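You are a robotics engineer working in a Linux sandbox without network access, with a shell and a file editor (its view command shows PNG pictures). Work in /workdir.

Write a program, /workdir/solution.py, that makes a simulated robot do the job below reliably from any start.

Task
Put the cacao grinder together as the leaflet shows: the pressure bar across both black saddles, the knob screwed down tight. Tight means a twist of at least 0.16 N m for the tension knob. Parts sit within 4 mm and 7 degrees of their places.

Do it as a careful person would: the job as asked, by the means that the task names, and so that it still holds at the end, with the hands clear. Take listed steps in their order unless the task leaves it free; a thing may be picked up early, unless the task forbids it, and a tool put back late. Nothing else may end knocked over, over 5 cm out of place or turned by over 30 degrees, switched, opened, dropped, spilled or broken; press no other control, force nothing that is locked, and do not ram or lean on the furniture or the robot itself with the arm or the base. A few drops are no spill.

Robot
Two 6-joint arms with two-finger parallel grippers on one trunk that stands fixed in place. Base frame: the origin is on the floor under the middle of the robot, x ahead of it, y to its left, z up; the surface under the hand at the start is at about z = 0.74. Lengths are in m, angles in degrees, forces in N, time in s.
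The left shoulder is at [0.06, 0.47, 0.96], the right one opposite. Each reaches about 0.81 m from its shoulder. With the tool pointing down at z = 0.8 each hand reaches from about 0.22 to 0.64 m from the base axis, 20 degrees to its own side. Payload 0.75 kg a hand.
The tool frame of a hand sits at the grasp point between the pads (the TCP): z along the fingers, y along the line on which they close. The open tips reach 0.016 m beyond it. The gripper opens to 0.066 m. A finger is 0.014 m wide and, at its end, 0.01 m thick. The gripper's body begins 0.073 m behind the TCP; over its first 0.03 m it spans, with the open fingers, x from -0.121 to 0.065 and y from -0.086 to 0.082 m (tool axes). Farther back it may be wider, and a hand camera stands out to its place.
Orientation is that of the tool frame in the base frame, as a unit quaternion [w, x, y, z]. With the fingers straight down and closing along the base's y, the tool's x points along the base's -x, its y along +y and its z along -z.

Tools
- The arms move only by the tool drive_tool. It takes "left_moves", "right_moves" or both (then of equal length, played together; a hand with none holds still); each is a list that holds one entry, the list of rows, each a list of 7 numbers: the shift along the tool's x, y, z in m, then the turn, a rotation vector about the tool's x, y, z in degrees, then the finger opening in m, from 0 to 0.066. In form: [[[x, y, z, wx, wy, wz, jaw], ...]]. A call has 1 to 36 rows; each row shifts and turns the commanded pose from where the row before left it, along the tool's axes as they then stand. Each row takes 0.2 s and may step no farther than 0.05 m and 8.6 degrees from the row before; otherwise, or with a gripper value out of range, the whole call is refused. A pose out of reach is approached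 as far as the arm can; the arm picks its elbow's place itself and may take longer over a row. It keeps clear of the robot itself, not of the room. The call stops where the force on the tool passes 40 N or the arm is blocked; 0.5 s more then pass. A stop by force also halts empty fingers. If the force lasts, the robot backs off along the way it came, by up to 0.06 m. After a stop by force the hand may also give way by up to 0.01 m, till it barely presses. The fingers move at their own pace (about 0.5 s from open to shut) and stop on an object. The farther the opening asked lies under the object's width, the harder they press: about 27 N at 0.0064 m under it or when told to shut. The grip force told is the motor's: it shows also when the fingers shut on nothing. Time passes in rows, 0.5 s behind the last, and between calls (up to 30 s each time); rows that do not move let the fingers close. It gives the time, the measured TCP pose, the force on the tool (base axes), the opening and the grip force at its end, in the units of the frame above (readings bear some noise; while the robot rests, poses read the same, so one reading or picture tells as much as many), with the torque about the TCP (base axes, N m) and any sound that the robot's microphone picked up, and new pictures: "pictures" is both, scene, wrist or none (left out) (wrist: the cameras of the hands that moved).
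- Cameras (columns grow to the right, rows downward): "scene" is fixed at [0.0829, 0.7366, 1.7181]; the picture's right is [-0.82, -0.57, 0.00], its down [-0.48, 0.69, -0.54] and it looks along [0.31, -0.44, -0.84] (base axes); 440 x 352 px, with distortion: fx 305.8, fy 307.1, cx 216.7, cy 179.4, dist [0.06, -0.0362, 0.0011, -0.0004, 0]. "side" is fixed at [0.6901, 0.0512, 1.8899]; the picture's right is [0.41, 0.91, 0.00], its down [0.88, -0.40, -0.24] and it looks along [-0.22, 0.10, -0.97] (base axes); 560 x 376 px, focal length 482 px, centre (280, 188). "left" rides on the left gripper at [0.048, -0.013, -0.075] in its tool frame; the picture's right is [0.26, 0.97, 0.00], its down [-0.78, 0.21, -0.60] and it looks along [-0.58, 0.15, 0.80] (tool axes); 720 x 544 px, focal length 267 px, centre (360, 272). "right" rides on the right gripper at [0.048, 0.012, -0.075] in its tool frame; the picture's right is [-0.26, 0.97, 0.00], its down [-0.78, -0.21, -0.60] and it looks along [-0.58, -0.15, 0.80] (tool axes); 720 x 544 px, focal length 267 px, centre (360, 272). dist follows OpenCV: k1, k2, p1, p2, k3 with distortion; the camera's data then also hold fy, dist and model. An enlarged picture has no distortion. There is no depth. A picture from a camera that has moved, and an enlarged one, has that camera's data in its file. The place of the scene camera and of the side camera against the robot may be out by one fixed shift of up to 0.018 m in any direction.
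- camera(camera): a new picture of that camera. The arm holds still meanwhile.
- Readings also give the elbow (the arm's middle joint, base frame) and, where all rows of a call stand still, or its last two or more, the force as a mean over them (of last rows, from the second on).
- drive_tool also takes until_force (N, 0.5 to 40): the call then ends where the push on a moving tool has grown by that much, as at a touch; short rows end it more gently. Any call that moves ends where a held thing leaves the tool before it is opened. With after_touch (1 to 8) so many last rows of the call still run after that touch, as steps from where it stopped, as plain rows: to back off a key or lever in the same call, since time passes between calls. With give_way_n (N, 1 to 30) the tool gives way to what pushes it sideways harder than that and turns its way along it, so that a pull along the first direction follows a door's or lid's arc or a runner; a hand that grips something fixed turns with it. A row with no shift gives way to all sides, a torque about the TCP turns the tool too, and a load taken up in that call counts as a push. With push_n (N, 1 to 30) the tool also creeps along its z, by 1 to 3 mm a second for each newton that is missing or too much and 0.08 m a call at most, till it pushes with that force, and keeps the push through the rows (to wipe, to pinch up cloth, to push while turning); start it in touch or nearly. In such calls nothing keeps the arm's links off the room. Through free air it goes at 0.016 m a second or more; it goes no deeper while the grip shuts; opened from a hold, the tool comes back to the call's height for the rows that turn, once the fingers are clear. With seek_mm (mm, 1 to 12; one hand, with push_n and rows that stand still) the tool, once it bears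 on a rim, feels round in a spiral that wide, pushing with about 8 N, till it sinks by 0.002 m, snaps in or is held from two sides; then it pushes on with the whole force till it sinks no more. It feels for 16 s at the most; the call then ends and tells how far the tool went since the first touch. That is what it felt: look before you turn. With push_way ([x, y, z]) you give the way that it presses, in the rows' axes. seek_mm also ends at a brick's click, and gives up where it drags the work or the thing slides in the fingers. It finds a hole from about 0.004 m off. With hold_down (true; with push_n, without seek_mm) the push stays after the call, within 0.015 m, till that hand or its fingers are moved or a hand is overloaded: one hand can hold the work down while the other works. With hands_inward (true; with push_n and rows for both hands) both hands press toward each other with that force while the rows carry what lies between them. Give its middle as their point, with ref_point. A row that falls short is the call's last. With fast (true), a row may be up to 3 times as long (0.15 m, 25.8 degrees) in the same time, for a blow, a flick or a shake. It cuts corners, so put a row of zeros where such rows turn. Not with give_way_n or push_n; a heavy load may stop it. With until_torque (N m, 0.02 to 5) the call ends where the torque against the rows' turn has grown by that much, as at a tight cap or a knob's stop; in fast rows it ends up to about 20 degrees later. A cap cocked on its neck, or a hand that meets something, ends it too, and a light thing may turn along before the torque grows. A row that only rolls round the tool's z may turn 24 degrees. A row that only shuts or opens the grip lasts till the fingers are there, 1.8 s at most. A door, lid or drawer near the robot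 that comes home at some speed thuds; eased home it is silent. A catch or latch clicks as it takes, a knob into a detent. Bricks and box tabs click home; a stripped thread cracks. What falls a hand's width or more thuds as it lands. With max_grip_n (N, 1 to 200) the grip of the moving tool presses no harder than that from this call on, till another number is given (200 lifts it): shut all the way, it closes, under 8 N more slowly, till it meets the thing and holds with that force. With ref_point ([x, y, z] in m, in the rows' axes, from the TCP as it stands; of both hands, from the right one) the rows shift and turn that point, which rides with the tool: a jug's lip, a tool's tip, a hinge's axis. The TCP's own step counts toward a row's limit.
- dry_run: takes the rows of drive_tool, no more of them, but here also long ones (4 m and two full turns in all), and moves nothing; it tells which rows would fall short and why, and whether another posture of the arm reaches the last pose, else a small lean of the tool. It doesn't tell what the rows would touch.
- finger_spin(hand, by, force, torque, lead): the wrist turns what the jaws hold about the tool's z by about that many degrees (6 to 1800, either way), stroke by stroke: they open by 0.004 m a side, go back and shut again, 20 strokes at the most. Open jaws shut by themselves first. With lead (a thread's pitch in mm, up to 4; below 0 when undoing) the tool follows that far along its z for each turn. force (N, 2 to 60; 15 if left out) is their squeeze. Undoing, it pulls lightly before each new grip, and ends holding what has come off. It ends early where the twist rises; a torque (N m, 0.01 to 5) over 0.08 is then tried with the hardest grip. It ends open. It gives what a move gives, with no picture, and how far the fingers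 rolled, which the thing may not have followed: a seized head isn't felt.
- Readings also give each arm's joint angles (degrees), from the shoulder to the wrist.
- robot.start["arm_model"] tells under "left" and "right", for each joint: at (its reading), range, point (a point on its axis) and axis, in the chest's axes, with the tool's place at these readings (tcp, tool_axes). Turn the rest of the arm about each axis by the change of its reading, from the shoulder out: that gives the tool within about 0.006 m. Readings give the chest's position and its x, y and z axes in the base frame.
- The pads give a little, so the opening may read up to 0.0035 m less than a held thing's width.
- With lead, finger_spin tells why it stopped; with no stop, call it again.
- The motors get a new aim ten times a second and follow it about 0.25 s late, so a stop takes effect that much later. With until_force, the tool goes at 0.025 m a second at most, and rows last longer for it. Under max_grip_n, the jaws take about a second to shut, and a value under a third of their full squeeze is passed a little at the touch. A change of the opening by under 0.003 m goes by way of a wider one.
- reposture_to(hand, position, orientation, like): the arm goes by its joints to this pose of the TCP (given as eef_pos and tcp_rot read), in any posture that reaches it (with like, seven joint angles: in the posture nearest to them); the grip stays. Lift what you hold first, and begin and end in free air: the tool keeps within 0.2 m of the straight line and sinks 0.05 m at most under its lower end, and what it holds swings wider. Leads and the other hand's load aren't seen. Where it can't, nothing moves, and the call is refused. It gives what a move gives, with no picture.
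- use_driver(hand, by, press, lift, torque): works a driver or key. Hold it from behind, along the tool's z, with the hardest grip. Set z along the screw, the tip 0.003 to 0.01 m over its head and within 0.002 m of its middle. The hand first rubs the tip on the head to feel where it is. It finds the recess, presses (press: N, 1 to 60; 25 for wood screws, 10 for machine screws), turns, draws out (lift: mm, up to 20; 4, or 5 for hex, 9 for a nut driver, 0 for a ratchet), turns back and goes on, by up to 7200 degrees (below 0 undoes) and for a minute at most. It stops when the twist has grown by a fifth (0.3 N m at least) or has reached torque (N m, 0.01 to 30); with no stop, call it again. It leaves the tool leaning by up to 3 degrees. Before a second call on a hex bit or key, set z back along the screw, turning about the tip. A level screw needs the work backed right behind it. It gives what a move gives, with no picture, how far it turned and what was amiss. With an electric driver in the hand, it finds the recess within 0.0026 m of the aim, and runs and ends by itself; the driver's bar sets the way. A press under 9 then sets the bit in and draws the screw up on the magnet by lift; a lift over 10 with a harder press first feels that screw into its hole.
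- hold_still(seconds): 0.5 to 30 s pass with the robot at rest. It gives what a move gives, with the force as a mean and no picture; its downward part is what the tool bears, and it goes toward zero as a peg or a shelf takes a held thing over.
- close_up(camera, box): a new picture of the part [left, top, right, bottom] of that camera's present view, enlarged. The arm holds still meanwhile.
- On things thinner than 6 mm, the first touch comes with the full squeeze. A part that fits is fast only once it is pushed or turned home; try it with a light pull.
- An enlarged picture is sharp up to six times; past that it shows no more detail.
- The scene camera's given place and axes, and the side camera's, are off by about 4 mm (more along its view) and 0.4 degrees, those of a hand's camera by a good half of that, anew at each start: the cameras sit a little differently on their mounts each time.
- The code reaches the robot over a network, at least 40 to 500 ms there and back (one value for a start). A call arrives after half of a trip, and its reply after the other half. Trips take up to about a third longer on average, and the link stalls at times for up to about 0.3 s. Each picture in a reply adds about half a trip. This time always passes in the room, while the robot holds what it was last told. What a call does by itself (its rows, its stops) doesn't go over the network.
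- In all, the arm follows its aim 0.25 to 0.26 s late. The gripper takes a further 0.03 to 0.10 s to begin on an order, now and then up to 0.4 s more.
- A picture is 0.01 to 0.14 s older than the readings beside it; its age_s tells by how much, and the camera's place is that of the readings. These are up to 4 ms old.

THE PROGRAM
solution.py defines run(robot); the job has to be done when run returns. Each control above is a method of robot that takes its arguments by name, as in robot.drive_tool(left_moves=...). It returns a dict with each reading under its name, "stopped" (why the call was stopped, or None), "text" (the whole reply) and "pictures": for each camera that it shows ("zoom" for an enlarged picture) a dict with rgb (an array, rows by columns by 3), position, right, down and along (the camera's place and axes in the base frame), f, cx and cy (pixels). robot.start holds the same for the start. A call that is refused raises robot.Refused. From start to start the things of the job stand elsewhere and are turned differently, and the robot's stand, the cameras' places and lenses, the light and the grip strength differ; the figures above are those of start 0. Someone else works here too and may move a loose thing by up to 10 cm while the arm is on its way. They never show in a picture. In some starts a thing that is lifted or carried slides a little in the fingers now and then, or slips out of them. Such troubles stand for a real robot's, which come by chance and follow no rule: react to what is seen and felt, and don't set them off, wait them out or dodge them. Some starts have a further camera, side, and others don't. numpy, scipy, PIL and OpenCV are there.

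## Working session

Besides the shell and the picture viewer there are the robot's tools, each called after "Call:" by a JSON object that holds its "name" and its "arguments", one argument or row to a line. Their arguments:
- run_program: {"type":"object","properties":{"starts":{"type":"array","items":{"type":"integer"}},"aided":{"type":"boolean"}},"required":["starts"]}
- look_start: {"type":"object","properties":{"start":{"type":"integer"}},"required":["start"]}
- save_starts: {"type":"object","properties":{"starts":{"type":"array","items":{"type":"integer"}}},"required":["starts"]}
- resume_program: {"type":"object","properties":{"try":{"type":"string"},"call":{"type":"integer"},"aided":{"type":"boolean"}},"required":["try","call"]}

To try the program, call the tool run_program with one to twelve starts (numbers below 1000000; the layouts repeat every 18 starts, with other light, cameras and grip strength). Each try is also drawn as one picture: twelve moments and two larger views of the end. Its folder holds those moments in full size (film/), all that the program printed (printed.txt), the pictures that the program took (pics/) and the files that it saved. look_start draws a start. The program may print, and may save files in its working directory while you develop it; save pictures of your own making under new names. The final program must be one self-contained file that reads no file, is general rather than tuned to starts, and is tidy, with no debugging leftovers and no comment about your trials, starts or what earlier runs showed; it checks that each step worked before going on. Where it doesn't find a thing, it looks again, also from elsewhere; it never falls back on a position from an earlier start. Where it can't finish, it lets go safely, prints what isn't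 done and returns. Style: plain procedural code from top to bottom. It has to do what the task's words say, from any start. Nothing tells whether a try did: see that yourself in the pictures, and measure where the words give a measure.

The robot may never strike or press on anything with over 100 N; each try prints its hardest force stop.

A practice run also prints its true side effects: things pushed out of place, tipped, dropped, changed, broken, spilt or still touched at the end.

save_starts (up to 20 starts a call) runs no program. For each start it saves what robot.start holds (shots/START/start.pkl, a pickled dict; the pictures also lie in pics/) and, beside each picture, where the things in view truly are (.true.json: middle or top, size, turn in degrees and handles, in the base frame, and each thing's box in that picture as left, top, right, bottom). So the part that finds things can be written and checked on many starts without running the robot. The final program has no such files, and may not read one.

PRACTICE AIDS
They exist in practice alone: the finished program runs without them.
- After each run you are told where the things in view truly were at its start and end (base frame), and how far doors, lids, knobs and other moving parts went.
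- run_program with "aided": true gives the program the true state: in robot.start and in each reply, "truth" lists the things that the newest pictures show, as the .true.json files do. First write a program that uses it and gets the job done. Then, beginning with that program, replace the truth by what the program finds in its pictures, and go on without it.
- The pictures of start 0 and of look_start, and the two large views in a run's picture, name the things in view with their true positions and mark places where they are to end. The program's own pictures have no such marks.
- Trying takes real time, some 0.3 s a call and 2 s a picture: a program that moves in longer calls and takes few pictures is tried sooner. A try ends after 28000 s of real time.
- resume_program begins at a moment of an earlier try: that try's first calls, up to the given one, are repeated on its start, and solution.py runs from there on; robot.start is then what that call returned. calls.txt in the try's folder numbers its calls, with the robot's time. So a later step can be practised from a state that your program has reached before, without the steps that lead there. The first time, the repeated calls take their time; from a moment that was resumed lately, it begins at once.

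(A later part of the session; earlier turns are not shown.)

View /workdir/runs/049_start104/film.png

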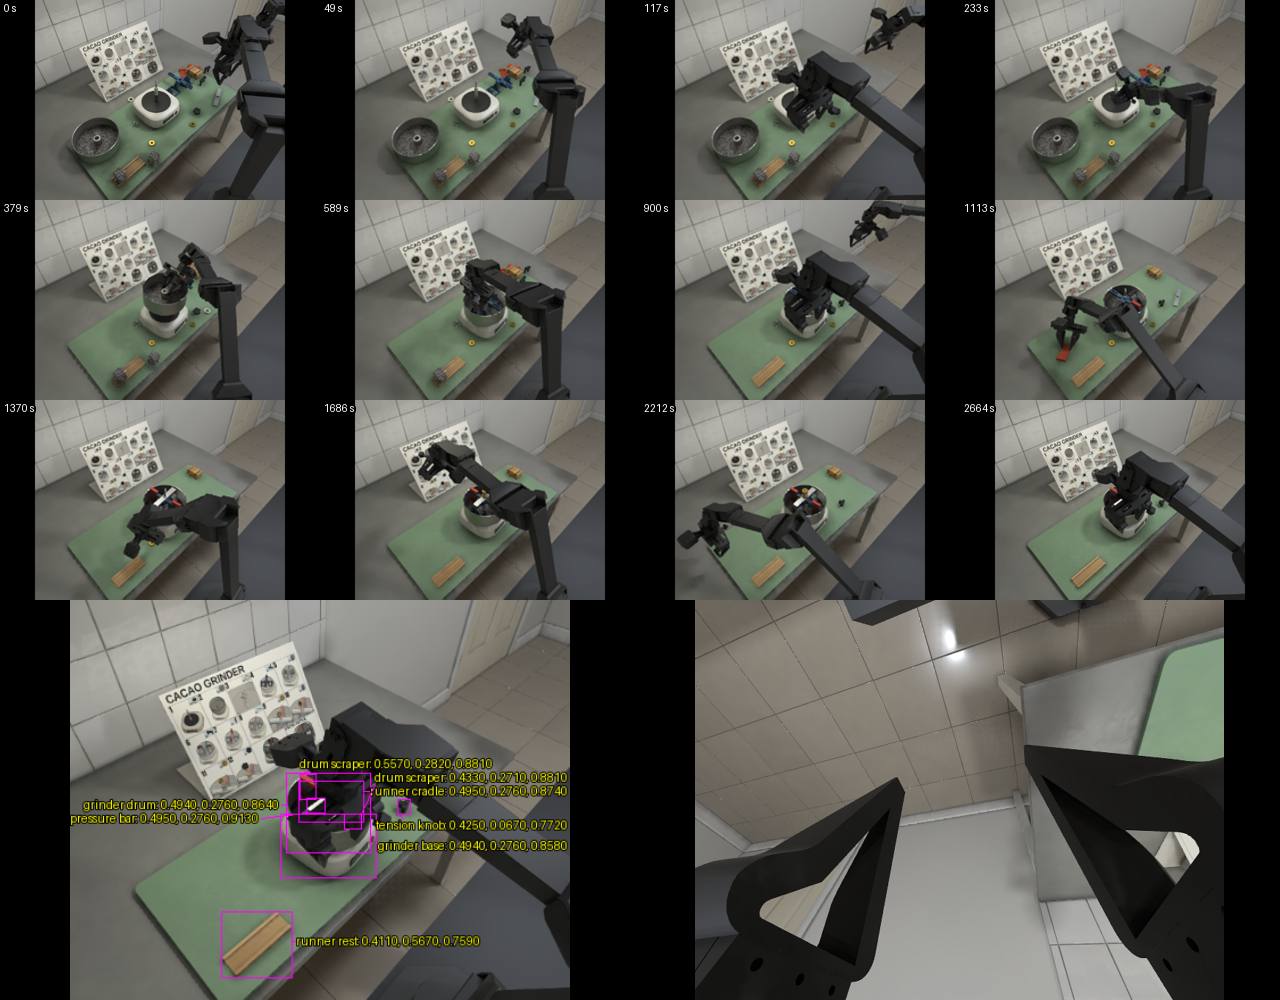

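```bash
cd /workdir; awk '$2>1560 && $2<1900' runs/049_start104/calls.txt | awk '{printf "%s:%s:%s  ", $1,$2,substr($4,1,5)}' | fold -w 200; echo; cat dev/pic.py; ls runs/049_start104/pics | sed -n 1,6p
```

```text
1035:1560.2:repos  1036:1560.4:close  1037:1561.6:hold_  1038:1561.8:close  1039:1563.0:hold_  1040:1566.3:drive  1041:1567.2:repos  1042:1567.4:close  1043:1568.6:hold_  1044:1568.7:close  1045:1570.
0:hold_  1046:1573.7:drive  1047:1574.6:repos  1048:1574.8:close  1049:1576.0:hold_  1050:1576.1:close  1051:1577.4:hold_  1052:1582.8:drive  1053:1583.7:repos  1054:1587.5:drive  1055:1588.4:repos  1
056:1588.5:close  1057:1589.8:hold_  1058:1590.0:close  1059:1591.2:hold_  1060:1595.6:drive  1061:1596.4:repos  1062:1600.9:drive  1063:1601.8:repos  1064:1601.9:close  1065:1603.1:hold_  1066:1603.3
:close  1067:1604.5:hold_  1068:1607.5:drive  1069:1608.3:repos  1070:1608.5:close  1071:1609.7:hold_  1072:1609.9:close  1073:1611.1:hold_  1074:1614.9:drive  1075:1615.8:repos  1076:1617.2:drive  10
77:1617.4:close  1078:1618.6:hold_  1079:1618.8:close  1080:1620.0:hold_  1081:1620.2:close  1082:1621.4:hold_  1083:1626.5:drive  1084:1626.7:close  1085:1627.9:hold_  1086:1628.1:close  1087:1629.3:
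hold_  1088:1629.4:close  1089:1630.7:hold_  1090:1635.8:drive  1091:1635.9:close  1092:1637.2:hold_  1093:1637.3:close  1094:1638.5:hold_  1095:1638.7:close  1096:1640.0:hold_  1097:1642.4:drive  109
8:1642.6:close  1099:1643.8:hold_  1100:1644.0:close  1101:1645.2:hold_  1102:1645.4:close  1103:1646.6:hold_  1104:1648.7:drive  1105:1648.8:close  1106:1650.0:hold_  1107:1650.2:close  1108:1651.4:h
old_  1109:1651.6:close  1110:1652.9:hold_  1111:1655.0:drive  1112:1655.1:close  1113:1656.6:hold_  1114:1656.8:close  1115:1658.0:hold_  1116:1658.2:close  1117:1659.4:hold_  1118:1661.6:drive  1119
:1661.8:close  1120:1663.0:hold_  1121:1663.2:close  1122:1664.4:hold_  1123:1664.6:close  1124:1665.8:hold_  1125:1670.1:drive  1126:1670.3:close  1127:1671.5:hold_  1128:1671.8:close  1129:1673.0:ho
ld_  1130:1673.2:close  1131:1674.4:hold_  1132:1682.3:drive  1133:1683.6:drive  1134:1683.7:close  1135:1684.9:hold_  1136:1685.1:close  1137:1686.3:hold_  1138:1686.5:close  1139:1687.7:hold_  1140:
1687.8:close  1141:1689.0:hold_  1142:1695.2:drive  1143:1695.4:close  1144:1696.6:hold_  1145:1696.8:close  1146:1698.0:hold_  1147:1698.2:close  1148:1699.4:hold_  1149:1699.6:close  1150:1700.8:hol
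d_  1151:1703.8:drive  1152:1703.9:close  1153:1705.2:hold_  1154:1705.3:close  1155:1706.5:hold_  1156:1706.7:close  1157:1707.9:hold_  1158:1709.6:drive  1159:1711.7:drive  1160:1711.8:close  1161:1
713.0:hold_  1162:1713.2:close  1163:1714.5:hold_  1164:1714.6:close  1165:1715.8:hold_  1166:1716.0:close  1167:1717.2:hold_  1168:1719.7:drive  1169:1719.9:close  1170:1721.1:hold_  1171:1721.3:clos
e  1172:1722.5:hold_  1173:1722.7:close  1174:1723.9:hold_  1175:1725.6:drive  1176:1726.0:close  1177:1727.2:hold_  1178:1727.4:close  1179:1728.6:hold_  1180:1728.8:close  1181:1730.2:hold_  1182:17
31.8:drive  1183:1732.0:close  1184:1733.2:hold_  1185:1733.4:close  1186:1734.6:hold_  1187:1734.7:close  1188:1736.0:hold_  1189:1738.3:drive  1190:1738.4:close  1191:1739.6:hold_  1192:1739.8:close
  1193:1741.0:hold_  1194:1741.2:close  1195:1742.4:hold_  1196:1746.9:drive  1197:1747.0:close  1198:1748.3:hold_  1199:1748.5:close  1200:1749.7:hold_  1201:1749.8:close  1202:1751.0:hold_  1203:175
8.8:drive  1204:1759.0:close  1205:1760.2:hold_  1206:1760.3:close  1207:1761.5:hold_  1208:1761.7:close  1209:1763.0:hold_  1210:1767.4:drive  1211:1793.4:drive  1212:1794.3:repos  1213:1794.5:close 
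 1214:1795.7:hold_  1215:1795.9:close  1216:1797.1:hold_  1217:1802.4:drive  1218:1803.2:repos  1219:1807.5:drive  1220:1808.3:repos  1221:1808.5:close  1222:1809.7:hold_  1223:1809.9:close  1224:1811
.1:hold_  1225:1815.6:drive  1226:1816.5:repos  1227:1816.7:close  1228:1817.9:hold_  1229:1818.0:close  1230:1819.3:hold_  1231:1824.1:drive  1232:1825.0:repos  1233:1829.7:drive  1234:1830.6:repos  
1235:1830.8:close  1236:1832.0:hold_  1237:1832.2:close  1238:1833.4:hold_  1239:1842.2:drive  1240:1843.2:repos  1241:1843.3:close  1242:1844.6:hold_  1243:1844.8:close  1244:1846.0:hold_  1245:1848.
3:drive  1246:1849.2:repos  1247:1849.3:close  1248:1850.6:hold_  1249:1850.7:close  1250:1852.0:hold_  1251:1854.9:drive  1252:1855.7:repos  1253:1855.9:close  1254:1857.1:hold_  1255:1857.3:close  1
256:1858.5:hold_  1257:1861.8:drive  1258:1862.7:repos  1259:1862.8:close  1260:1864.1:hold_  1261:1864.2:close  1262:1865.5:hold_  1263:1868.5:drive  1264:1869.4:repos  1265:1869.5:close  1266:1870.8
:hold_  1267:1871.0:close  1268:1872.2:hold_  1269:1875.3:drive  1270:1876.2:repos  1271:1876.3:close  1272:1877.5:hold_  1273:1877.7:close  1274:1878.9:hold_  1275:1885.3:drive  1276:1886.2:repos  12
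77:1889.8:drive  1278:1890.7:repos  1279:1890.8:close  1280:1892.1:hold_  1281:1892.2:close  1282:1893.5:hold_  1283:1895.8:drive  1284:1896.6:repos  1285:1896.8:close  1286:1898.0:hold_  1287:1898.2:
close  1288:1899.4:hold_  
"""pic.py RUN call call ... : montage of the pictures taken at these calls (oNNN: overlays)"""
import sys,cv2,glob,os,numpy as np
run=sys.argv[1]; ims=[]
zooms=sorted(glob.glob(f'/workdir/runs/{run}/pics/*_zoom.png'),key=lambda f:int(os.path.basename(f).split('_')[0]))
calls=[int(l.split()[0]) for l in open(f'/workdir/runs/{run}/calls.txt') if 'close_up' in l]
for c in sys.argv[2:]:
    fs=glob.glob(f'/workdir/runs/{run}/ov/{int(c[1:]):03d}_*') if c[0]=='o' else [zooms[calls.index(int(c))]]
    for f in sorted(fs):
        im=cv2.imread(f); im=cv2.resize(im,(480,363),interpolation=cv2.INTER_AREA); cv2.putText(im,c+' '+os.path.basename(f)[:-4],(4,16),0,.55,(0,255,255),2); ims.append(im)
n=min(len(ims),3); ims+=[ims[0]*0]*(-len(ims)%n)
cv2.imwrite('/tmp/a.png',np.vstack([np.hstack(ims[i:i+n]) for i in range(0,len(ims),n)]))
000_left.json
000_left.png
000_right.json
000_right.png
000_scene.json
000_scene.png
```

```bash
cd /workdir; cat src/p8_act.py
```

```text
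# ---------------------------------------------------------------- moving about

HOVER = 0.05
ROUND = ("drum", "ring", "seat", "spring", "knob")


def heights_to_joints(arm, T, heights):
    path = [joints_for(arm, shift(z=height) @ T) for height in heights]
    return [q for q in path if q is not None]


def climb(arm, T):
    """Poses in steps straight up from T, drawn in toward the shoulder where that is out of reach."""
    inward = unit((SHOULDER * [1, arm["side"], 1] - T[:3, 3]) * [1, 1, 0])
    poses = [T]
    while poses[-1][2, 3] < 1.15:
        options = np.array([frame(p=0.02 * UP + pull * inward) @ poses[-1] for pull in np.arange(0, 0.04, 0.002)])
        good = within_limits(rough_joints(arm, options))
        if not good.any():
            break
        poses.append(options[good.argmax()])
    return poses


def carried_points(arm):
    points = hand_points(round(max(arm["jaw"], arm["opening"]) / MM))
    if arm["held"]:
        points = np.vstack([points, np.float32(carry(arm["hold"], part_points(arm["held"]["name"])))])
    return points


def line_clearance(arm, room, a, b):
    """The clearance of the hand, its load and the forearm while the joints go straight from a to b."""
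    q = np.linspace(a, b, int(np.abs(a - b) @ [1, 1, 1, 0.4, 0.4, 0.2]) + 2)
    poses = np.array([shift(z=-0.01) @ tool_pose(arm, angles, np.zeros(6)) for angles in q])
    if not within_limits(q[1:-1]).all():
        return 0
    return min(clearance_at(room, poses, carried_points(arm)).min(), forearm_clearance(room, arm, poses, q).min())


def ready_joints(arm):
    return solve(arm["side"], frame(DOWN, (0.3, 0.47 * arm["side"], 1.1)))


def route(arm, room, T):
    """Joint angles that lead up from where the hand is, across above everything, and down to T; None if there are none."""
    ends = [climb(arm, tool_pose(arm)), climb(arm, T)]
    joints = [[joints_for(arm, pose) for pose in poses] for poses in ends]
    if any(q is None for q in joints[0] + joints[1]):
        return None
    free = [clearance_at(room, shift(z=-0.01) @ np.array(poses), carried_points(arm)) for poses in ends]
    for needed, detour in itertools.product((20, 12, 5), (False, True)):
        for height in np.arange(0.78, 1.17, 0.03):
            i, j = (next((k for k, pose in enumerate(poses) if pose[2, 3] >= height and room_at[k] >= needed), len(poses) - 1)
                    for poses, room_at in zip(ends, free))
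            corners = [joints[0][i], joints[1][j]]
            if detour:
                corners.insert(1, np.r_[np.mean(corners, 0)[0], ready_joints(arm)[1:5], np.mean(corners, 0)[5]])
            if all(line_clearance(arm, room, a, b) >= needed for a, b in zip(corners, corners[1:])):
                return joints[0][1:i + 1] + corners[1:] + joints[1][:j + 1][::-1]
    return None


def travel(arm, things, T):
    """Takes the hand to T and lets it come to rest. Tells whether it got there."""
    now = tool_pose(arm)
    if gap(shift(z=T[2, 3] - now[2, 3]) @ now, T) < (3 * MM, 3) and gap(now, T)[1] < 3:
        path = heights_to_joints(arm, T, np.linspace(now[2, 3] - T[2, 3], 0, 4)[1:])
    else:
        path = route(arm, make_room(things, [arm["held"]]), T)
    if not path or not follow(arm, path, 0.6 if arm["load"] > 0.3 else 1.0, rest=1):
        return False
    order(arm, arm["aim"])
    return True


def park(arms, things, but=None):
    """Takes the arms out of each other's way."""
    for arm in arms:
        if arm is not but and np.abs(arm["q"] - ready_joints(arm)).max() > 8:
            travel(arm, things, tool_pose(arm, ready_joints(arm)))


def move_vertically(arm, T, pace=0.4, rest=0, free=True):
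    """Takes the hand to T, which lies above or below it."""
    drop = tool_pose(arm)[2, 3] - T[2, 3]
    heights = np.linspace(drop, 0, int(abs(drop) / 0.015) + 3)
    path = heights_to_joints(arm, T, heights)
    if arm["load"] == MASSES["drum"]:
        places = (T @ arm["hold"])[:3, 3] + np.outer(heights, UP)
        path = (heavy_path(arm, upright(tool_pose(arm) @ arm["hold"], 0), places, arm["hold"]) or [path])[0]
    return follow(arm, path[1:], pace, rest, free)


def set_jaw(arm, opening):
    arm["jaw"] = float(np.clip(opening, 0, OPEN))
    send(arm, [], rest=2)


# ---------------------------------------------------------------- looking closely

def enlarged(arm, box):
    """A view of this part of the hand camera's picture, taken again while the arm still creeps."""
    for _ in range(3):
        before = tool_pose(arm)
        picture = arm["robot"].close_up(camera=arm["hand"], box=[round(float(side)) for side in box])["pictures"]["zoom"]
        take_readings(arm, arm["robot"].hold_still(seconds=0.5))
        if gap(tool_pose(arm), before)[0] < 0.7 * MM:
            break
    return hand_view(arm, picture)


def take_picture(arm, points=None):
    """A view from where the hand rests, enlarged around the points if there are any."""
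    size = np.array(arm["lens"]["rgb"].shape[1::-1])
    box = np.r_[0, 0, size]
    if points is not None:
        pixels = project({**arm["lens"], "pose": tool_pose(arm) @ camera_mount(arm)}, points).clip(0, size)
        half = size / 2 * np.clip(((np.ptp(pixels, axis=0) + 40) / size).max(), 1 / 6, 1)
        centre = np.clip((pixels.min(0) + pixels.max(0)) / 2, half, size - half)
        box = np.r_[centre - half, centre + half]
    return enlarged(arm, box)


def corners_of(thing):
    return carry(thing["pose"], thing["shape"]["corners"])


def refit(thing, views, things, prior, reach):
    """The best pose near the thing's supposed one, and the share of its edges found there."""
    motion, share = best_fit(views, placed([thing]), prior, reach, placed(all_but(things, thing)))
    return motion @ thing["pose"], share


def check_lying(thing, views, things):
    """Corrects the pose of a loose thing. Gives the pose in which this camera sees it, or None."""
    board = named(things, "board")[0]
    share, seen = fit_lying(thing["shape"], thing["pose"], views, board, placed(all_but(things, thing)), 5 * MM)
    if share < enough(thing):
        return None
    put_at(thing, seen, board)
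    centre = carry(seen, thing["shape"]["middle"])
    sight, off = centre - views[0]["pose"][:3, 3], centre[2] - middle(thing)[2]
    along_sight = sight / sight[2] * (np.clip(off, -1.5 * MM, 0) - off)
    return frame(p=along_sight + off * UP) @ thing["pose"]


def check_hold(arm, views, things):
    """Corrects how the part sits between the pads, where it may have slid or swung. Tells whether it is seen there."""
    thing, tool, found = arm["held"], views[0]["tool"], []
    needed, unlikely = (0.4, 0.08) if thing["name"] == "runner" else (enough(thing), 0.18)
    prior = spread((2, 0.5, 2.5), (1.5, 1.5 if thing["name"] == "knob" else 5, 1.5), tool[:3, :3])
    guesses = [(np.eye(4), 2.5, 0), (np.eye(4), 6, 0.03), (shift(z=-4 * MM), 4, 0.03), (shift(z=4 * MM), 4, 0.03)]
    guesses += [(nudge(np.radians([0, 0, 0, 0, swung, 0]), PAD), 4, unlikely) for swung in (12, -12, 24, -24, 36, -36)]
    for motion, reach, handicap in guesses:
        thing["pose"] = tool @ motion @ arm["hold"]
        pose, share = refit(thing, views, things, prior, reach * MM)
        found.append((share - handicap, share, pose))
        if share - handicap > needed + unlikely:
            break
    _, share, pose = max(found, key=lambda option: option[0])
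    if share > needed:
        arm["hold"] = inv(tool) @ pose
    thing["pose"] = tool @ arm["hold"]
    return share > needed


def riders_of(carrier, things):
    """The carrier and the parts that are seated on it."""
    kinds = {"base": STEPS, "cradle": ("runner", "saddle", "scraper")}.get(carrier["name"], ())
    return [carrier] + [thing for thing in named(things, *kinds) if thing.get("seated")]


def check_carrier(carrier, views, things):
    """Corrects the pose of the base or the cradle, with all that sits on it. Tells whether it is seen."""
    firm = [carrier] + named(riders_of(carrier, things)[1:], "drum")
    scene, blockers, starts = placed(firm), placed(all_but(things, *firm)), [np.eye(4)]
    prior = spread((2, 2, 0.6), (0.15, 0.15, 1)) if carrier["name"] == "base" else spread((2, 2, 0.6), (0.5, 0.5, 3))
    for yaw in (0,) if carrier["name"] == "base" else (0, 4, -4):
        turned = carrier["pose"] @ turn(z=yaw) @ inv(carrier["pose"])
        slides = slide_search(views[0], [(shape, turned @ T) for shape, T in scene], 8 * MM, blockers)
        starts += [slide @ turned for _, slide in slides]
    motion, share, _ = max((fit(views, scene, prior, 3 * MM, blockers, start) for start in starts), key=lambda found: found[1])
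    if share > 0.4:
        for thing in riders_of(carrier, things):
            thing["pose"] = motion @ thing["pose"]
    return share > 0.4


def look_at(arms, things, point, radius, earlier):
    """A wide and an enlarged view of the surroundings of the point, from another side than the earlier views."""
    turns = np.array([frame(rot(z=heading) @ rot(y=-tilt) @ DOWN @ rot(z=spin)) for heading in range(-90, 91, 30)
                      for tilt in (0, 15, 30, 45) for spin in range(0, 360, 60)])
    sights, room, options = turns[:, :3, :3] @ unit(np.array([-0.22, 0, 1])), make_room(things), []
    around = point + 0.5 * radius * np.array([X, -X, Y, -Y, 0 * X])
    for arm, distance in itertools.product(arms, (0.17, 0.24, 0.31)):
        tools = turns.copy()
        tools[:, :3, 3] = point - distance * sights - turns[:, :3, :3] @ arm["eye"][:3, 3]
        q = rough_joints(arm, tools)
        costs = strain(q) + 4 * (1 + sights[:, 2]) + np.abs(np.nan_to_num(q) - arm["q"]).max(1) / 150
        costs += 15 * abs(distance - 0.12 - 1.5 * radius)
        for view in earlier:
            costs += 12 * np.maximum(sights @ unit(point - view["pose"][:3, 3]) - 0.85, 0)
        for i in np.argsort(costs)[:np.isfinite(costs).sum()][:40]:
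            if clearance_at(room, tools[i:i + 1], hand_points(66))[0] >= 20:
                view = {**arm["lens"], "pose": tools[i] @ arm["eye"], "blockers": []}
                taller = [thing for thing in all_but(things) if not covered(point, [thing])]
                options.append((costs[i] - 6 * shows(view, around, taller).mean(), arm, tools[i]))
    for _, arm, tool in sorted(options, key=lambda option: option[0])[:4]:
        park(arms, things, but=arm)
        arm["jaw"] = arm["jaw"] if arm["held"] else OPEN
        if travel(arm, things, tool):
            return [take_picture(arm), take_picture(arm, point + radius * np.vstack([np.eye(3), -np.eye(2, 3)]))]
    return []


# ---------------------------------------------------------------- picking and placing

def locate(arm, thing, things):
    """The pose in which the hand's camera sees the loose thing, or None. A runner may have rolled on a little."""
    seen = check_lying(thing, [take_picture(arm, corners_of(thing))], things)
    if seen is None and thing["name"] == "runner":
        way, board = np.cross(thing["pose"][:3, 2], UP), named(things, "board")[0]
        views = [take_picture(arm, np.vstack([corners_of(thing) + 0.06 * way, corners_of(thing) - 0.06 * way]))]
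        share, T = max((fit_lying(thing["shape"], frame(p=rolled * way) @ thing["pose"], views, board,
                                  placed(all_but(things, thing)), 4 * MM) for rolled in np.arange(-0.06, 0.061, 0.008)),
                       key=lambda found: found[0])
        if share > enough(thing) + 0.08:
            put_at(thing, T, board)
            seen = check_lying(thing, [take_picture(arm, corners_of(thing))], things)
    return seen


def holds(arm):
    """Whether the fingers still stand as far apart as when they took the part."""
    return arm["opening"] > 0.55 * arm["width"]


def let_go(arm, spare=SPARE):
    arm["held"] = None
    set_jaw(arm, arm["width"] + spare)
    if arm["load"] > 0.3:
        arm["habit"] = arm["unladen habit"]
    arm["load"] = 0.0


def reach_down(arm, tool):
    """Lowers the open hand to this pose, from above again if it doesn't get there closely. Tells whether it is down."""
    for _ in range(3):
        move_vertically(arm, shift(z=0.016) @ tool)
        if offset(arm, tool, PAD)[2] < -0.026 and push(arm) > 12:
            return False
        settle(arm, shift(z=0.016) @ tool, PAD, 1.5 * MM, 4 * MM, 2)
        move_vertically(arm, shift(z=1.5 * MM) @ tool, 0.15, free=False)
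        aside, bears = settle(arm, tool, PAD, 1.0 * MM, 0.8 * MM), push(arm) > 16
        if bears:
            sync(arm, arm["q"])
        if aside < (3 if bears else 2) * MM and offset(arm, tool, PAD)[2] > -(4.5 if bears else 2) * MM:
            break
    return offset(arm, tool, PAD)[2] > -6 * MM


def grasp(arm):
    """Shuts the fingers gently, so that they don't flick the part away, and then firmly."""
    arm["jaw"] = 0.0
    send(arm, [], rest=3, max_grip_n=6)
    send(arm, [], rest=2, max_grip_n=200)


def pick_up(plan, things):
    """Takes the thing as planned. Gives what went wrong, or None."""
    arm, thing = plan["arm"], plan["thing"]
    thing["pose"], arm["width"] = plan["from"], plan["width"]
    room = make_room(things, [thing])
    lift = lift_to_clear(room, thing["name"], thing["pose"])
    hover = climb(arm, thing["pose"] @ plan["grip"])[:int(max(HOVER, lift + 0.02) / 0.02 + 1.5)][-1]
    roomy = clearance_at(make_room(things), [hover], hand_points(66))[0] >= 5
    arm["jaw"] = OPEN if roomy else min(OPEN, plan["width"] + SPARE)
    if not travel(arm, things, hover):
        return "no way"
    seen = locate(arm, thing, things)
    if seen is None:
        return "not there"
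    if thing["name"] in ROUND + ("runner",) and thing["name"] != "knob":
        seen = seen @ turn(z=rotvec(inv(seen) @ plan["from"])[2])
    tool, planned = seen @ plan["grip"], plan["from"] @ plan["grip"]
    arm["jaw"] = min(OPEN, plan["width"] + SPARE)
    distance, angle = gap(tool @ frame(p=PAD), planned @ frame(p=PAD))
    tight = clearance_at(room, [thing["pose"] @ plan["grip"]], hand_points(round(arm["jaw"] / MM)))[0] < 3
    if (angle > 6 or distance > (4 * MM if tight or thing["name"] == "drum" else 0.07)) and not plan.get("insist"):
        return "lies otherwise"
    if not within_limits(rough_joints(arm, tool)):
        return "lies otherwise"
    if distance > 4 * MM:
        hover = frame(p=(tool - planned)[:3, 3]) @ hover
        move_vertically(arm, hover)
    down = reach_down(arm, shift(z=-0.4 * MM) @ tool)
    grip = inv(seen) @ tool_pose(arm)
    if down:
        grasp(arm)
    if not holds(arm) or arm["opening"] > plan["width"] + 3 * MM:
        thing["failed grips"] = thing.get("failed grips", []) + [tool]
        let_go(arm)
        move_vertically(arm, hover, rest=3)
        return "missed"
    thing["failed grips"] = []
    square_on = frame(swing(grip[:3, 1], plan["grip"][:3, 1]) @ grip[:3, :3])
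    square_on[:3, 3] = carry(grip, PAD) - square_on[:3, :3] @ PAD
    square_on = square_on @ shift(y=(plan["grip"][:3, 3] - square_on[:3, 3]) @ square_on[:3, 1])
< truncated lines 312-371 >
...M:
            break
        height = lower(arm, target, point)


def follow_carrier(plan, views, things):
    """Moves the plan's target along with the thing that it rides on, as the views show that. Tells whether they do."""
    carrier = seats(plan["thing"]["name"], things)[1]
    on_carrier = inv(carrier["pose"]) @ plan["to"]
    seen = check_carrier(carrier, views, things)
    plan["to"] = carrier["pose"] @ on_carrier
    return seen


def is_home(plan, things, point):
    """Whether the held part has gone down into its seat, and not beside it. The cradle may have turned to take it in."""
    arm, carrier = plan["arm"], seats(plan["thing"]["name"], things)[1]
    if height_above(arm, plan["to"], point) > 4 * MM:
        return False
    if astray(arm, plan["to"], point) > 3.5 * MM and carrier["name"] == "cradle":
        follow_carrier(plan, [take_picture(arm)], things)
    return astray(arm, plan["to"], point) < 6 * MM


def lowest_point(arm, target):
    """The middle of the held part's underside at the target, in the tool's frame."""
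    shape = arm["held"]["shape"]
    underside = np.r_[carry(target, shape["middle"])[:2], carry(target, shape["corners"])[:, 2].min()]
    return carry(arm["hold"] @ inv(target), underside)


def bring_over(plan, things):
    """Carries the held part to just above its target and checks both. Gives what went wrong, or None."""
    arm, thing = plan["arm"], plan["thing"]
    room, arm["outward"] = make_room(things, [thing]), np.zeros(3)
    plan["lift"] = lift_to_clear(room, thing["name"], plan["to"])
    if thing["name"] == "knob" and plan["final"]:
        plan["to"] = plan["to"] @ turn(z=sweep(arm, room, plan["to"], plan["to"] @ inv(arm["hold"]))[0])
    if thing["name"] == "drum":
        start = tool_pose(arm) @ arm["hold"]
        found = heavy_path(arm, start, drum_places(room, start, plan["to"]), arm["hold"])
        there = found and follow(arm, found[0], 0.6, rest=3)
    else:
        there = travel(arm, things, shift(z=plan["lift"] + 0.012) @ plan["to"] @ inv(arm["hold"]))
    thing["pose"] = tool_pose(arm) @ arm["hold"]
    if not holds(arm):
        return "slipped"
    if not there:
        return "not carried"
    views = [take_picture(arm, np.vstack([corners_of(thing), corners_of(thing) - 0.03 * UP]))]
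    if not check_hold(arm, views, things) and plan["final"] and thing["name"] != "drum":
        return "askew in the hand"
    if not plan["final"] or thing["name"] == "drum":
        return None
    if not follow_carrier(plan, views + [take_picture(arm)], things):
        return "seat not there"
    carrier = seats(thing["name"], things)[1]
    if carrier["name"] == "cradle":
        arm["outward"] = unit((plan["to"] - carrier["pose"])[:3, 3] * [1, 1, 0])
    tool, points = plan["to"] @ inv(arm["hold"]), hand_points(round(arm["opening"] / MM))
    if joints_for(arm, tool) is None or clearance_at(make_room(things, [thing]), [shift(z=3 * MM) @ tool], points)[0] < 0:
        return "askew in the hand"
    return None


def put_down(plan, things):
    """Carries the held part to its target and lowers it there. Gives what went wrong, or None.

    A runner would swing between the pads if it were pushed, so it is lifted and aimed a little differently instead."""
    arm, thing = plan["arm"], plan["thing"]
    wary = plan["final"] and thing["name"] == "runner"
    for inward, lag in ((0.7, 3.2), (1.5, 3.5), (0, 4), (0.7, 5), (2.2, 6), (-0.7, 7)) if wary else [(0, np.inf)] * 4:
        trouble = bring_over(plan, things)
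        if trouble:
            return trouble
        target = frame(p=-inward * MM * arm["outward"]) @ plan["to"]
        point = lowest_point(arm, target)
        for height in (6 * MM, MM):
            move_vertically(arm, above(arm, target, plan["lift"] + height), 0.15)
        if plan["final"]:
            settle(arm, above(arm, target, plan["lift"] + MM), point, 0.7 * MM, 3 * MM, yaw=8 if thing["name"] in ROUND else 1)
        if wary or not plan["final"]:
            home = lower(arm, target, point, lag * MM) < 12 * MM
        elif thing["name"] == "knob":
            home = lower(arm, target, point) < 6 * MM and start_thread(arm, target, things)
        else:
            work_in(arm, target, point, plan["lift"])
            home, target = is_home(plan, things, point), plan["to"]
        thing["pose"] = tool_pose(arm) @ arm["hold"]
        if not holds(arm):
            return "slipped"
        if home:
            thing["pose"] = above(arm, target, -plan["drop"]) @ arm["hold"]
            return None
    return "stuck"


def withdraw(arm, things, height):
    """Lets go, with the fingers as far apart as there is room for, and lifts the hand away."""
    room, spares = make_room(things), np.array([27, 18]) * MM
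    fingers_at = [hand_points(round(min(arm["width"] + spare, OPEN) / MM))[HAND_SHARES != 0] for spare in spares]
    let_go(arm, max(spares[[clearance_at(room, [tool_pose(arm)], points)[0] >= 3 for points in fingers_at]], default=SPARE))
    move_vertically(arm, climb(arm, tool_pose(arm))[:int(height / 0.02 + 1.9)][-1])
    set_jaw(arm, OPEN)


def lay_down(arm, arms, things):
    """Puts the held part on a free place of the board, or failing that where it came from."""
    thing = arm["held"]
    room, target = make_room(things, [thing]), arm["taken from"]
    if thing["name"] != "drum":
        places, lay = free_places(arms, room, named(things, "board")[0], thing["name"])
        grip = {"pose": inv(arm["hold"])[None], "width": np.array([arm["width"]])}
        costs, twins = hold_costs([arm], room, thing["name"], grip, places, 0.03)
        if np.isfinite(costs).any():
            best = (costs[:, 0, 0] + lay).argmin()
            target = places[best] @ symmetries(thing["name"])[twins[best, 0, 0]]
    if put_down({"arm": arm, "thing": thing, "to": target, "final": False, "drop": 0}, things) and holds(arm):
        held = tool_pose(arm) @ arm["hold"]
        beneath = shift(z=TABLE - carry(held, thing["shape"]["corners"])[:, 2].min()) @ held
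        arm["outward"] = np.zeros(3)
        lower(arm, beneath, lowest_point(arm, beneath))
        thing["pose"] = tool_pose(arm) @ arm["hold"]
    withdraw(arm, things, HOVER)


def square_cradle(plan, arms, things):
    """Swings the cradle, which has play on the shaft, square to the base by the scraper that was just set in."""
    arm, scraper = plan["arm"], plan["thing"]
    base, cradle = named(things, "base")[0], named(things, "cradle")[0]
    park(arms, things, but=arm)
    for _ in range(3):
        there = travel(arm, things, shift(z=HOVER) @ scraper["pose"] @ plan["grip"])
        seen = there and check_carrier(cradle, [take_picture(arm), take_picture(arm, corners_of(cradle))], things)
        yaw = (rotvec(base["pose"] @ inv(cradle["pose"]))[2] + 90) % 180 - 90
        if not seen or abs(yaw) < 1.5:
            return
        tool, arm["jaw"] = scraper["pose"] @ plan["grip"], plan["width"] + SPARE
        if reach_down(arm, tool):
            grasp(arm)
            motion = nudge(np.radians([0, 0, 0, 0, 0, yaw + 0.5 * np.sign(yaw)]), cradle["pose"][:3, 3])
            settle(arm, motion @ tool, PAD, 0.7 * MM, 2 * MM, yaw=1.5)
            for rider in riders_of(cradle, things):
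                rider["pose"] = motion @ rider["pose"]
        withdraw(arm, things, HOVER)


def drag(arms, things, thing):
    """Draws a part out of an awkward place with the fingertips. Tells whether it is seen in a new one.

    The soft arm presses with a few newtons when it is aimed a little way into the part."""
    arm, tool, way = plan_drag(arms, things, thing) or (None, None, None)
    if arm is None:
        return False
    touch, arm["jaw"] = inv(thing["pose"]) @ tool, OPEN
    park(arms, things, but=arm)
    seen = locate(arm, thing, things) if travel(arm, things, climb(arm, tool)[:4][-1]) else None
    if seen is None or not within_limits(rough_joints(arm, seen @ touch)):
        return False
    tool, before, arm["jaw"] = seen @ touch, middle(thing), 0.0
    move_vertically(arm, shift(z=0.016) @ tool)
    settle(arm, shift(z=0.016) @ tool, PAD, 1.5 * MM, 8 * MM, 2)
    move_vertically(arm, shift(z=-0.012) @ tool, 0.15, free=False)
    pressed, path = tool_pose(arm), [joints_for(arm, shift(z=-0.012) @ step @ tool) for step in way[1:]]
    follow(arm, [q for q in path if q is not None], 0.1, 2, free=False)
    thing["pose"], thing["failed grips"] = frame(p=-offset(arm, pressed, PAD)[:3] * [1, 1, 0]) @ thing["pose"], []
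    sync(arm, arm["q"])
    move_vertically(arm, climb(arm, tool_pose(arm))[:4][-1])
    set_jaw(arm, OPEN)
    return locate(arm, thing, things) is not None and norm(middle(thing) - before) > 0.015


def pull_base(arms, things, tool, way):
    """Takes the shaft low down and draws the base along the board."""
    arm, base = arms[0], named(things, "base")[0]
    park(arms, things, but=arm)
    arm["jaw"], arm["width"], grip = OPEN, 0.0176, inv(base["pose"]) @ tool
    if not travel(arm, things, shift(z=0.04) @ tool) or not check_carrier(base, [take_picture(arm)], things):
        return
    arm["jaw"], tool = 0.034, base["pose"] @ grip
    move_vertically(arm, tool)
    settle(arm, tool, PAD, 1.5 * MM, 2 * MM, 3)
    set_jaw(arm, 0)
    for _ in range(6):
        done = (tool_pose(arm) - tool)[:3, 3] @ way / (way @ way)
        path = [joints_for(arm, frame(p=share * way + 5 * MM * UP) @ tool) for share in np.arange(done + 0.1, 1.2, 0.1)]
        if done > 0.9 or not holds(arm) or any(q is None for q in path):
            break
        follow(arm, path, 0.1, free=False)
    base["pose"] = frame(p=(tool_pose(arm) - tool)[:3, 3] * [1, 1, 0]) @ base["pose"]
    sync(arm, arm["q"])
    set_jaw(arm, OPEN)
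    move_vertically(arm, shift(z=0.04) @ tool_pose(arm))


# ---------------------------------------------------------------- the knob

PITCH, THREAD_START, THREAD_END = 1.25 * MM, 208 * MM, 201 * MM
TIGHT = 0.3  # N m above the wrist's friction: about twice the least that counts as tight


def screwed(shaft, angle):
    """The motion that follows the shaft's thread by this angle; below 0 it screws down."""
    return shaft @ shift(z=PITCH * angle / 360) @ turn(z=angle) @ inv(shaft)


def sweep(arm, room, shaft, tool):
    """The first and the last angle of the longest stroke that the hand can make round the shaft from this pose.

    A slanting hand is swung round by the whole arm, which keeps to its path only with a well bent elbow."""
    angles = np.arange(360, -361, -6)
    poses = np.array([shaft @ turn(z=angle) @ inv(shaft) @ tool for angle in angles])
    q = rough_joints(arm, poses)
    good = np.maximum(strain(q), strain(rough_joints(arm, shift(z=0.022) @ poses))) < 2
    good &= (q[:, 2] > 38) | (tool[2, 2] < -0.995)
    good[good] = good.any() and clearance_at(room, poses[good], hand_points(66)) >= 3
    joined = good[:-1] & good[1:] & (np.abs(np.diff(q, axis=0)).max(1) < 15)
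    ends = np.flatnonzero(np.diff(np.r_[0, joined, 0])).reshape(-1, 2)
    return angles[ends[np.diff(ends).argmax()]] if len(ends) else (0, 0)


def stroke(arm, shaft, tool, start, end, **options):
    """Takes the hand along the thread from one angle to another. Tells whether it got through."""
    angles = np.linspace(start, end, int((start - end) / 7.5) + 2)[1:]
    path = [joints_for(arm, screwed(shaft, angle) @ tool) for angle in angles]
    return follow(arm, [q for q in path if q is not None], free=False, **options)


def twist(arm):
    return arm["reply"][arm["hand"] + "_torque"][2]


def start_thread(arm, target, things):
    """Presses the held knob on the shaft's tip and turns it. Tells by a light pull whether the thread has taken it."""
    shaft, tool = named(things, "base")[0]["pose"], above(arm, target, -7 * MM)
    move_vertically(arm, tool, 0.1, free=False)
    first, last = sweep(arm, make_room(things, [arm["held"]]), shaft, tool)
    stroke(arm, shaft, tool, 0, np.clip(last - first + 12, -300, -12), until_torque=0.3)
    pressed = tool_pose(arm)
    for pull in np.arange(5, 18, 4) * MM:
        move_vertically(arm, shift(z=pull) @ pressed, 0.15, free=False)
        risen = (tool_pose(arm) - pressed)[2, 3]
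        if risen > 7 * MM or pull - risen > 8 * MM:
            break
    if risen < 7 * MM:
        sync(arm, arm["q"])
    return risen < 7 * MM


def turn_knob(arm, shaft, tool, span, idle_twists):
    """Grips the knob and turns it by up to span degrees, in short steps once it resists. Tells whether it is tight."""
    set_jaw(arm, 0)
    if not holds(arm) or stroke(arm, shaft, tool, 0, -span, until_torque=0.12):
        idle_twists.append(twist(arm))
        return False
    reached, twists = (rotvec(tool_pose(arm) @ inv(tool))[2] - 10) % 360 - 350, [0.0]
    for angle in np.arange(reached, max(reached - 60, -span), -2):
        stroke(arm, shaft, tool, angle, angle - 2)
        twists.append(twist(arm))
        if min(twists[-2:]) > np.clip(np.median(idle_twists), 0.05, 0.3) + TIGHT:
            return True
    return False


def screw_down(arms, arm, knob, things):
    """Screws the started knob down stroke by stroke. Gives what went wrong, or None."""
    base, room = named(things, "base")[0], make_room(things, [knob])
    grips = [shift(z=0.019) @ turn(y=tilt) @ frame(DOWN) @ shift(z=-0.008) for tilt in (0, 10, -10, 20, -20, 30, -30, 40, -40)]
    tight, height, idle_twists = False, THREAD_START, [twist(arm)]
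    for _ in range(40):
        yaw = rotvec(upright(inv(base["pose"]) @ tool_pose(arm) @ arm["hold"], 0))[2]
        knob["pose"] = base["pose"] @ shift(z=max(height - 0.5 * MM, THREAD_END)) @ turn(z=yaw)
        withdraw(arm, things, 0.02)
        options = [(*sweep(each, room, base["pose"], knob["pose"] @ grip), each, grip) for each in arms for grip in grips]
        first, last, arm, grip = max(options, key=lambda option: min(option[0] - option[1], 130))
        tool, arm["width"], arm["jaw"] = knob["pose"] @ turn(z=first) @ grip, GRIPS["knob"][0][2] * MM, OPEN
        park(arms, things, but=arm)
        if not travel(arm, things, shift(z=0.022) @ tool):
            return "no way"
        pose, share = refit(knob, [take_picture(arm, corners_of(knob))], things, spread(2, (1.5, 1.5, 20)), 3 * MM)
        pose = pose if share > enough(knob) else knob["pose"]
        tool = shift(z=(pose - knob["pose"])[2, 3]) @ tool
        knob["pose"], height, arm["hold"] = pose, (inv(base["pose"]) @ pose)[2, 3], inv(tool) @ pose
        if tight:
            return None if height < THREAD_END + 2.5 * MM else "jammed"
        move_vertically(arm, tool, 0.15, free=False)
        settle(arm, tool, np.array([0, 0, 0.008]), 1.0 * MM, 2 * MM, 3, 3)
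        pressed = shift(z=-5 * MM * (height > THREAD_START - 0.7 * MM)) @ tool
        tight = turn_knob(arm, base["pose"], pressed, min(first - last, 330), idle_twists)
        if not holds(arm):
            break
    trouble = "not tight" if holds(arm) else "not there"
    withdraw(arm, things, HOVER)
    return trouble
```

```bash
cd /workdir; awk '$2>1380 && $2<1562 && $4!="hold_still"' runs/049_start104/calls.txt | awk '{printf "%s:%d:%s ", $1,$2,substr($4,1,2)}' | fold -w 200; echo; sed -n 312,372p src/p8_act.py
```

```text
920:1381:dr 921:1382:dr 922:1384:dr 923:1393:dr 924:1396:dr 925:1396:re 926:1397:cl 928:1398:cl 930:1400:cl 932:1403:dr 933:1404:dr 934:1405:dr 935:1406:dr 936:1408:dr 937:1409:dr 938:1411:dr 939:1412
:dr 940:1413:dr 941:1414:dr 942:1416:dr 943:1418:dr 944:1420:dr 945:1420:cl 947:1431:dr 948:1434:dr 949:1435:re 950:1435:cl 952:1438:dr 953:1440:dr 954:1441:dr 955:1442:dr 956:1444:dr 957:1445:dr 958:
1448:dr 959:1457:dr 960:1460:dr 961:1461:re 962:1461:cl 964:1462:cl 966:1464:cl 968:1467:dr 969:1468:dr 970:1469:dr 971:1470:dr 972:1471:dr 973:1472:dr 974:1473:dr 975:1476:dr 976:1478:dr 977:1480:dr 
978:1480:cl 980:1487:dr 981:1488:re 982:1488:cl 984:1491:dr 985:1492:dr 986:1493:dr 987:1494:dr 988:1496:dr 989:1497:dr 990:1498:dr 991:1499:dr 992:1500:re 993:1501:dr 994:1503:dr 995:1505:dr 996:1509
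:dr 997:1510:re 998:1510:cl 1000:1512:cl 1002:1515:dr 1003:1516:dr 1004:1517:dr 1005:1518:dr 1006:1519:dr 1007:1520:dr 1008:1521:dr 1009:1523:dr 1010:1524:dr 1011:1525:dr 1012:1526:dr 1013:1528:dr 101
4:1530:dr 1015:1532:dr 1016:1532:cl 1018:1538:dr 1019:1539:re 1020:1539:cl 1022:1543:dr 1023:1544:re 1024:1544:cl 1026:1546:cl 1028:1549:dr 1029:1550:re 1030:1550:cl 1032:1552:cl 1034:1559:dr 1035:156
0:re 1036:1560:cl 1038:1561:cl 
    arm["hold"], arm["held"], arm["load"] = inv(square_on), thing, MASSES.get(thing["name"], 0.02)
    arm["taken from"], arm["unladen habit"] = thing["pose"], arm["habit"]
    if thing["name"] != "drum":
        move_vertically(arm, shift(z=hover[2, 3] - tool[2, 3]) @ tool, 0.25)
    return None if holds(arm) else "slipped"


def above(arm, target, height):
    """The tool's pose that holds the part this high above the target.

    A round part keeps its present turn. A saddle keeps out from the cradle's hub till its legs are past it."""
    if arm["held"]["name"] in ROUND:
        target = target @ turn(z=rotvec(inv(target) @ tool_pose(arm) @ arm["hold"])[2])
    out = np.interp(height, (0.02, 0.028), (0.6 * MM, 3 * MM)) if arm["held"]["name"] == "saddle" else 0
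    return frame(p=height * UP + out * arm["outward"]) @ target @ inv(arm["hold"])


def height_above(arm, target, point):
    return -offset(arm, above(arm, target, 0), point)[2]


def lower(arm, target, point, lag=np.inf):
    """Lowers the held part toward the target in short steps, till it is there or catches. Gives the height left.

    High above the target it counts as caught as soon as it lags this far behind."""
    heights, habit, halts = [np.inf, height_above(arm, target, point)], arm["habit"], 0
    while True:
        aim = max(heights[-1] - 9 * MM, 0)
        through = move_vertically(arm, above(arm, target, aim), 0.12)
        heights.append(height_above(arm, target, point))
        there = heights[-1] < (3 if aim == 0 else 1.2) * MM
        halts = halts + 1 if heights[-2] - heights[-1] < 2 * MM or heights[-3] - heights[-1] < 9 * MM else 0
        caught = halts > (0 if push(arm) > 8.5 else 2) or aim > 0.018 and heights[-1] - aim > lag
        if not through or there or caught:
            arm["habit"] = habit
            return heights[-1]


def feel_in(arm):
    """Lets the held part feel for its hole with a light push, and pushes it home."""
    down = read_pose(arm, arm["reply"])[:3, :3].T @ -UP
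    take_readings(arm, arm["robot"].drive_tool(**{arm["hand"] + "_moves": [[[0.0] * 6 + [arm["jaw"]]] * 2]},
                                               push_n=8, seek_mm=4, push_way=down.tolist()))
    sync(arm, arm["q"])


def astray(arm, target, point):
    return norm(offset(arm, above(arm, target, 0), point)[:2])


def work_in(arm, target, point, lift):
    """Lowers the held part onto its seat from this high. Where it catches, it is aimed anew or feels its way."""
    height = lower(arm, target, point)
    if height > lift - 0.012 and astray(arm, target, point) > 1.5 * MM:
        move_vertically(arm, above(arm, target, height + 5 * MM), 0.15)
        settle(arm, above(arm, target, height + 3 * MM), point, 0.7 * MM, 2 * MM, yaw=2)
        height = lower(arm, target, point)
    while height > 3 * MM and holds(arm):
        feel_in(arm)
        if not 3 * MM < height_above(arm, target, point) < height - 4 * MM or astray(arm, target, point) > 10 * MM:
            break
```

```bash
cd /workdir; python dev/pic.py 049_start104 962 978 982 998 1000 1016 1020 1024 1026
```

```text
(no output)
```

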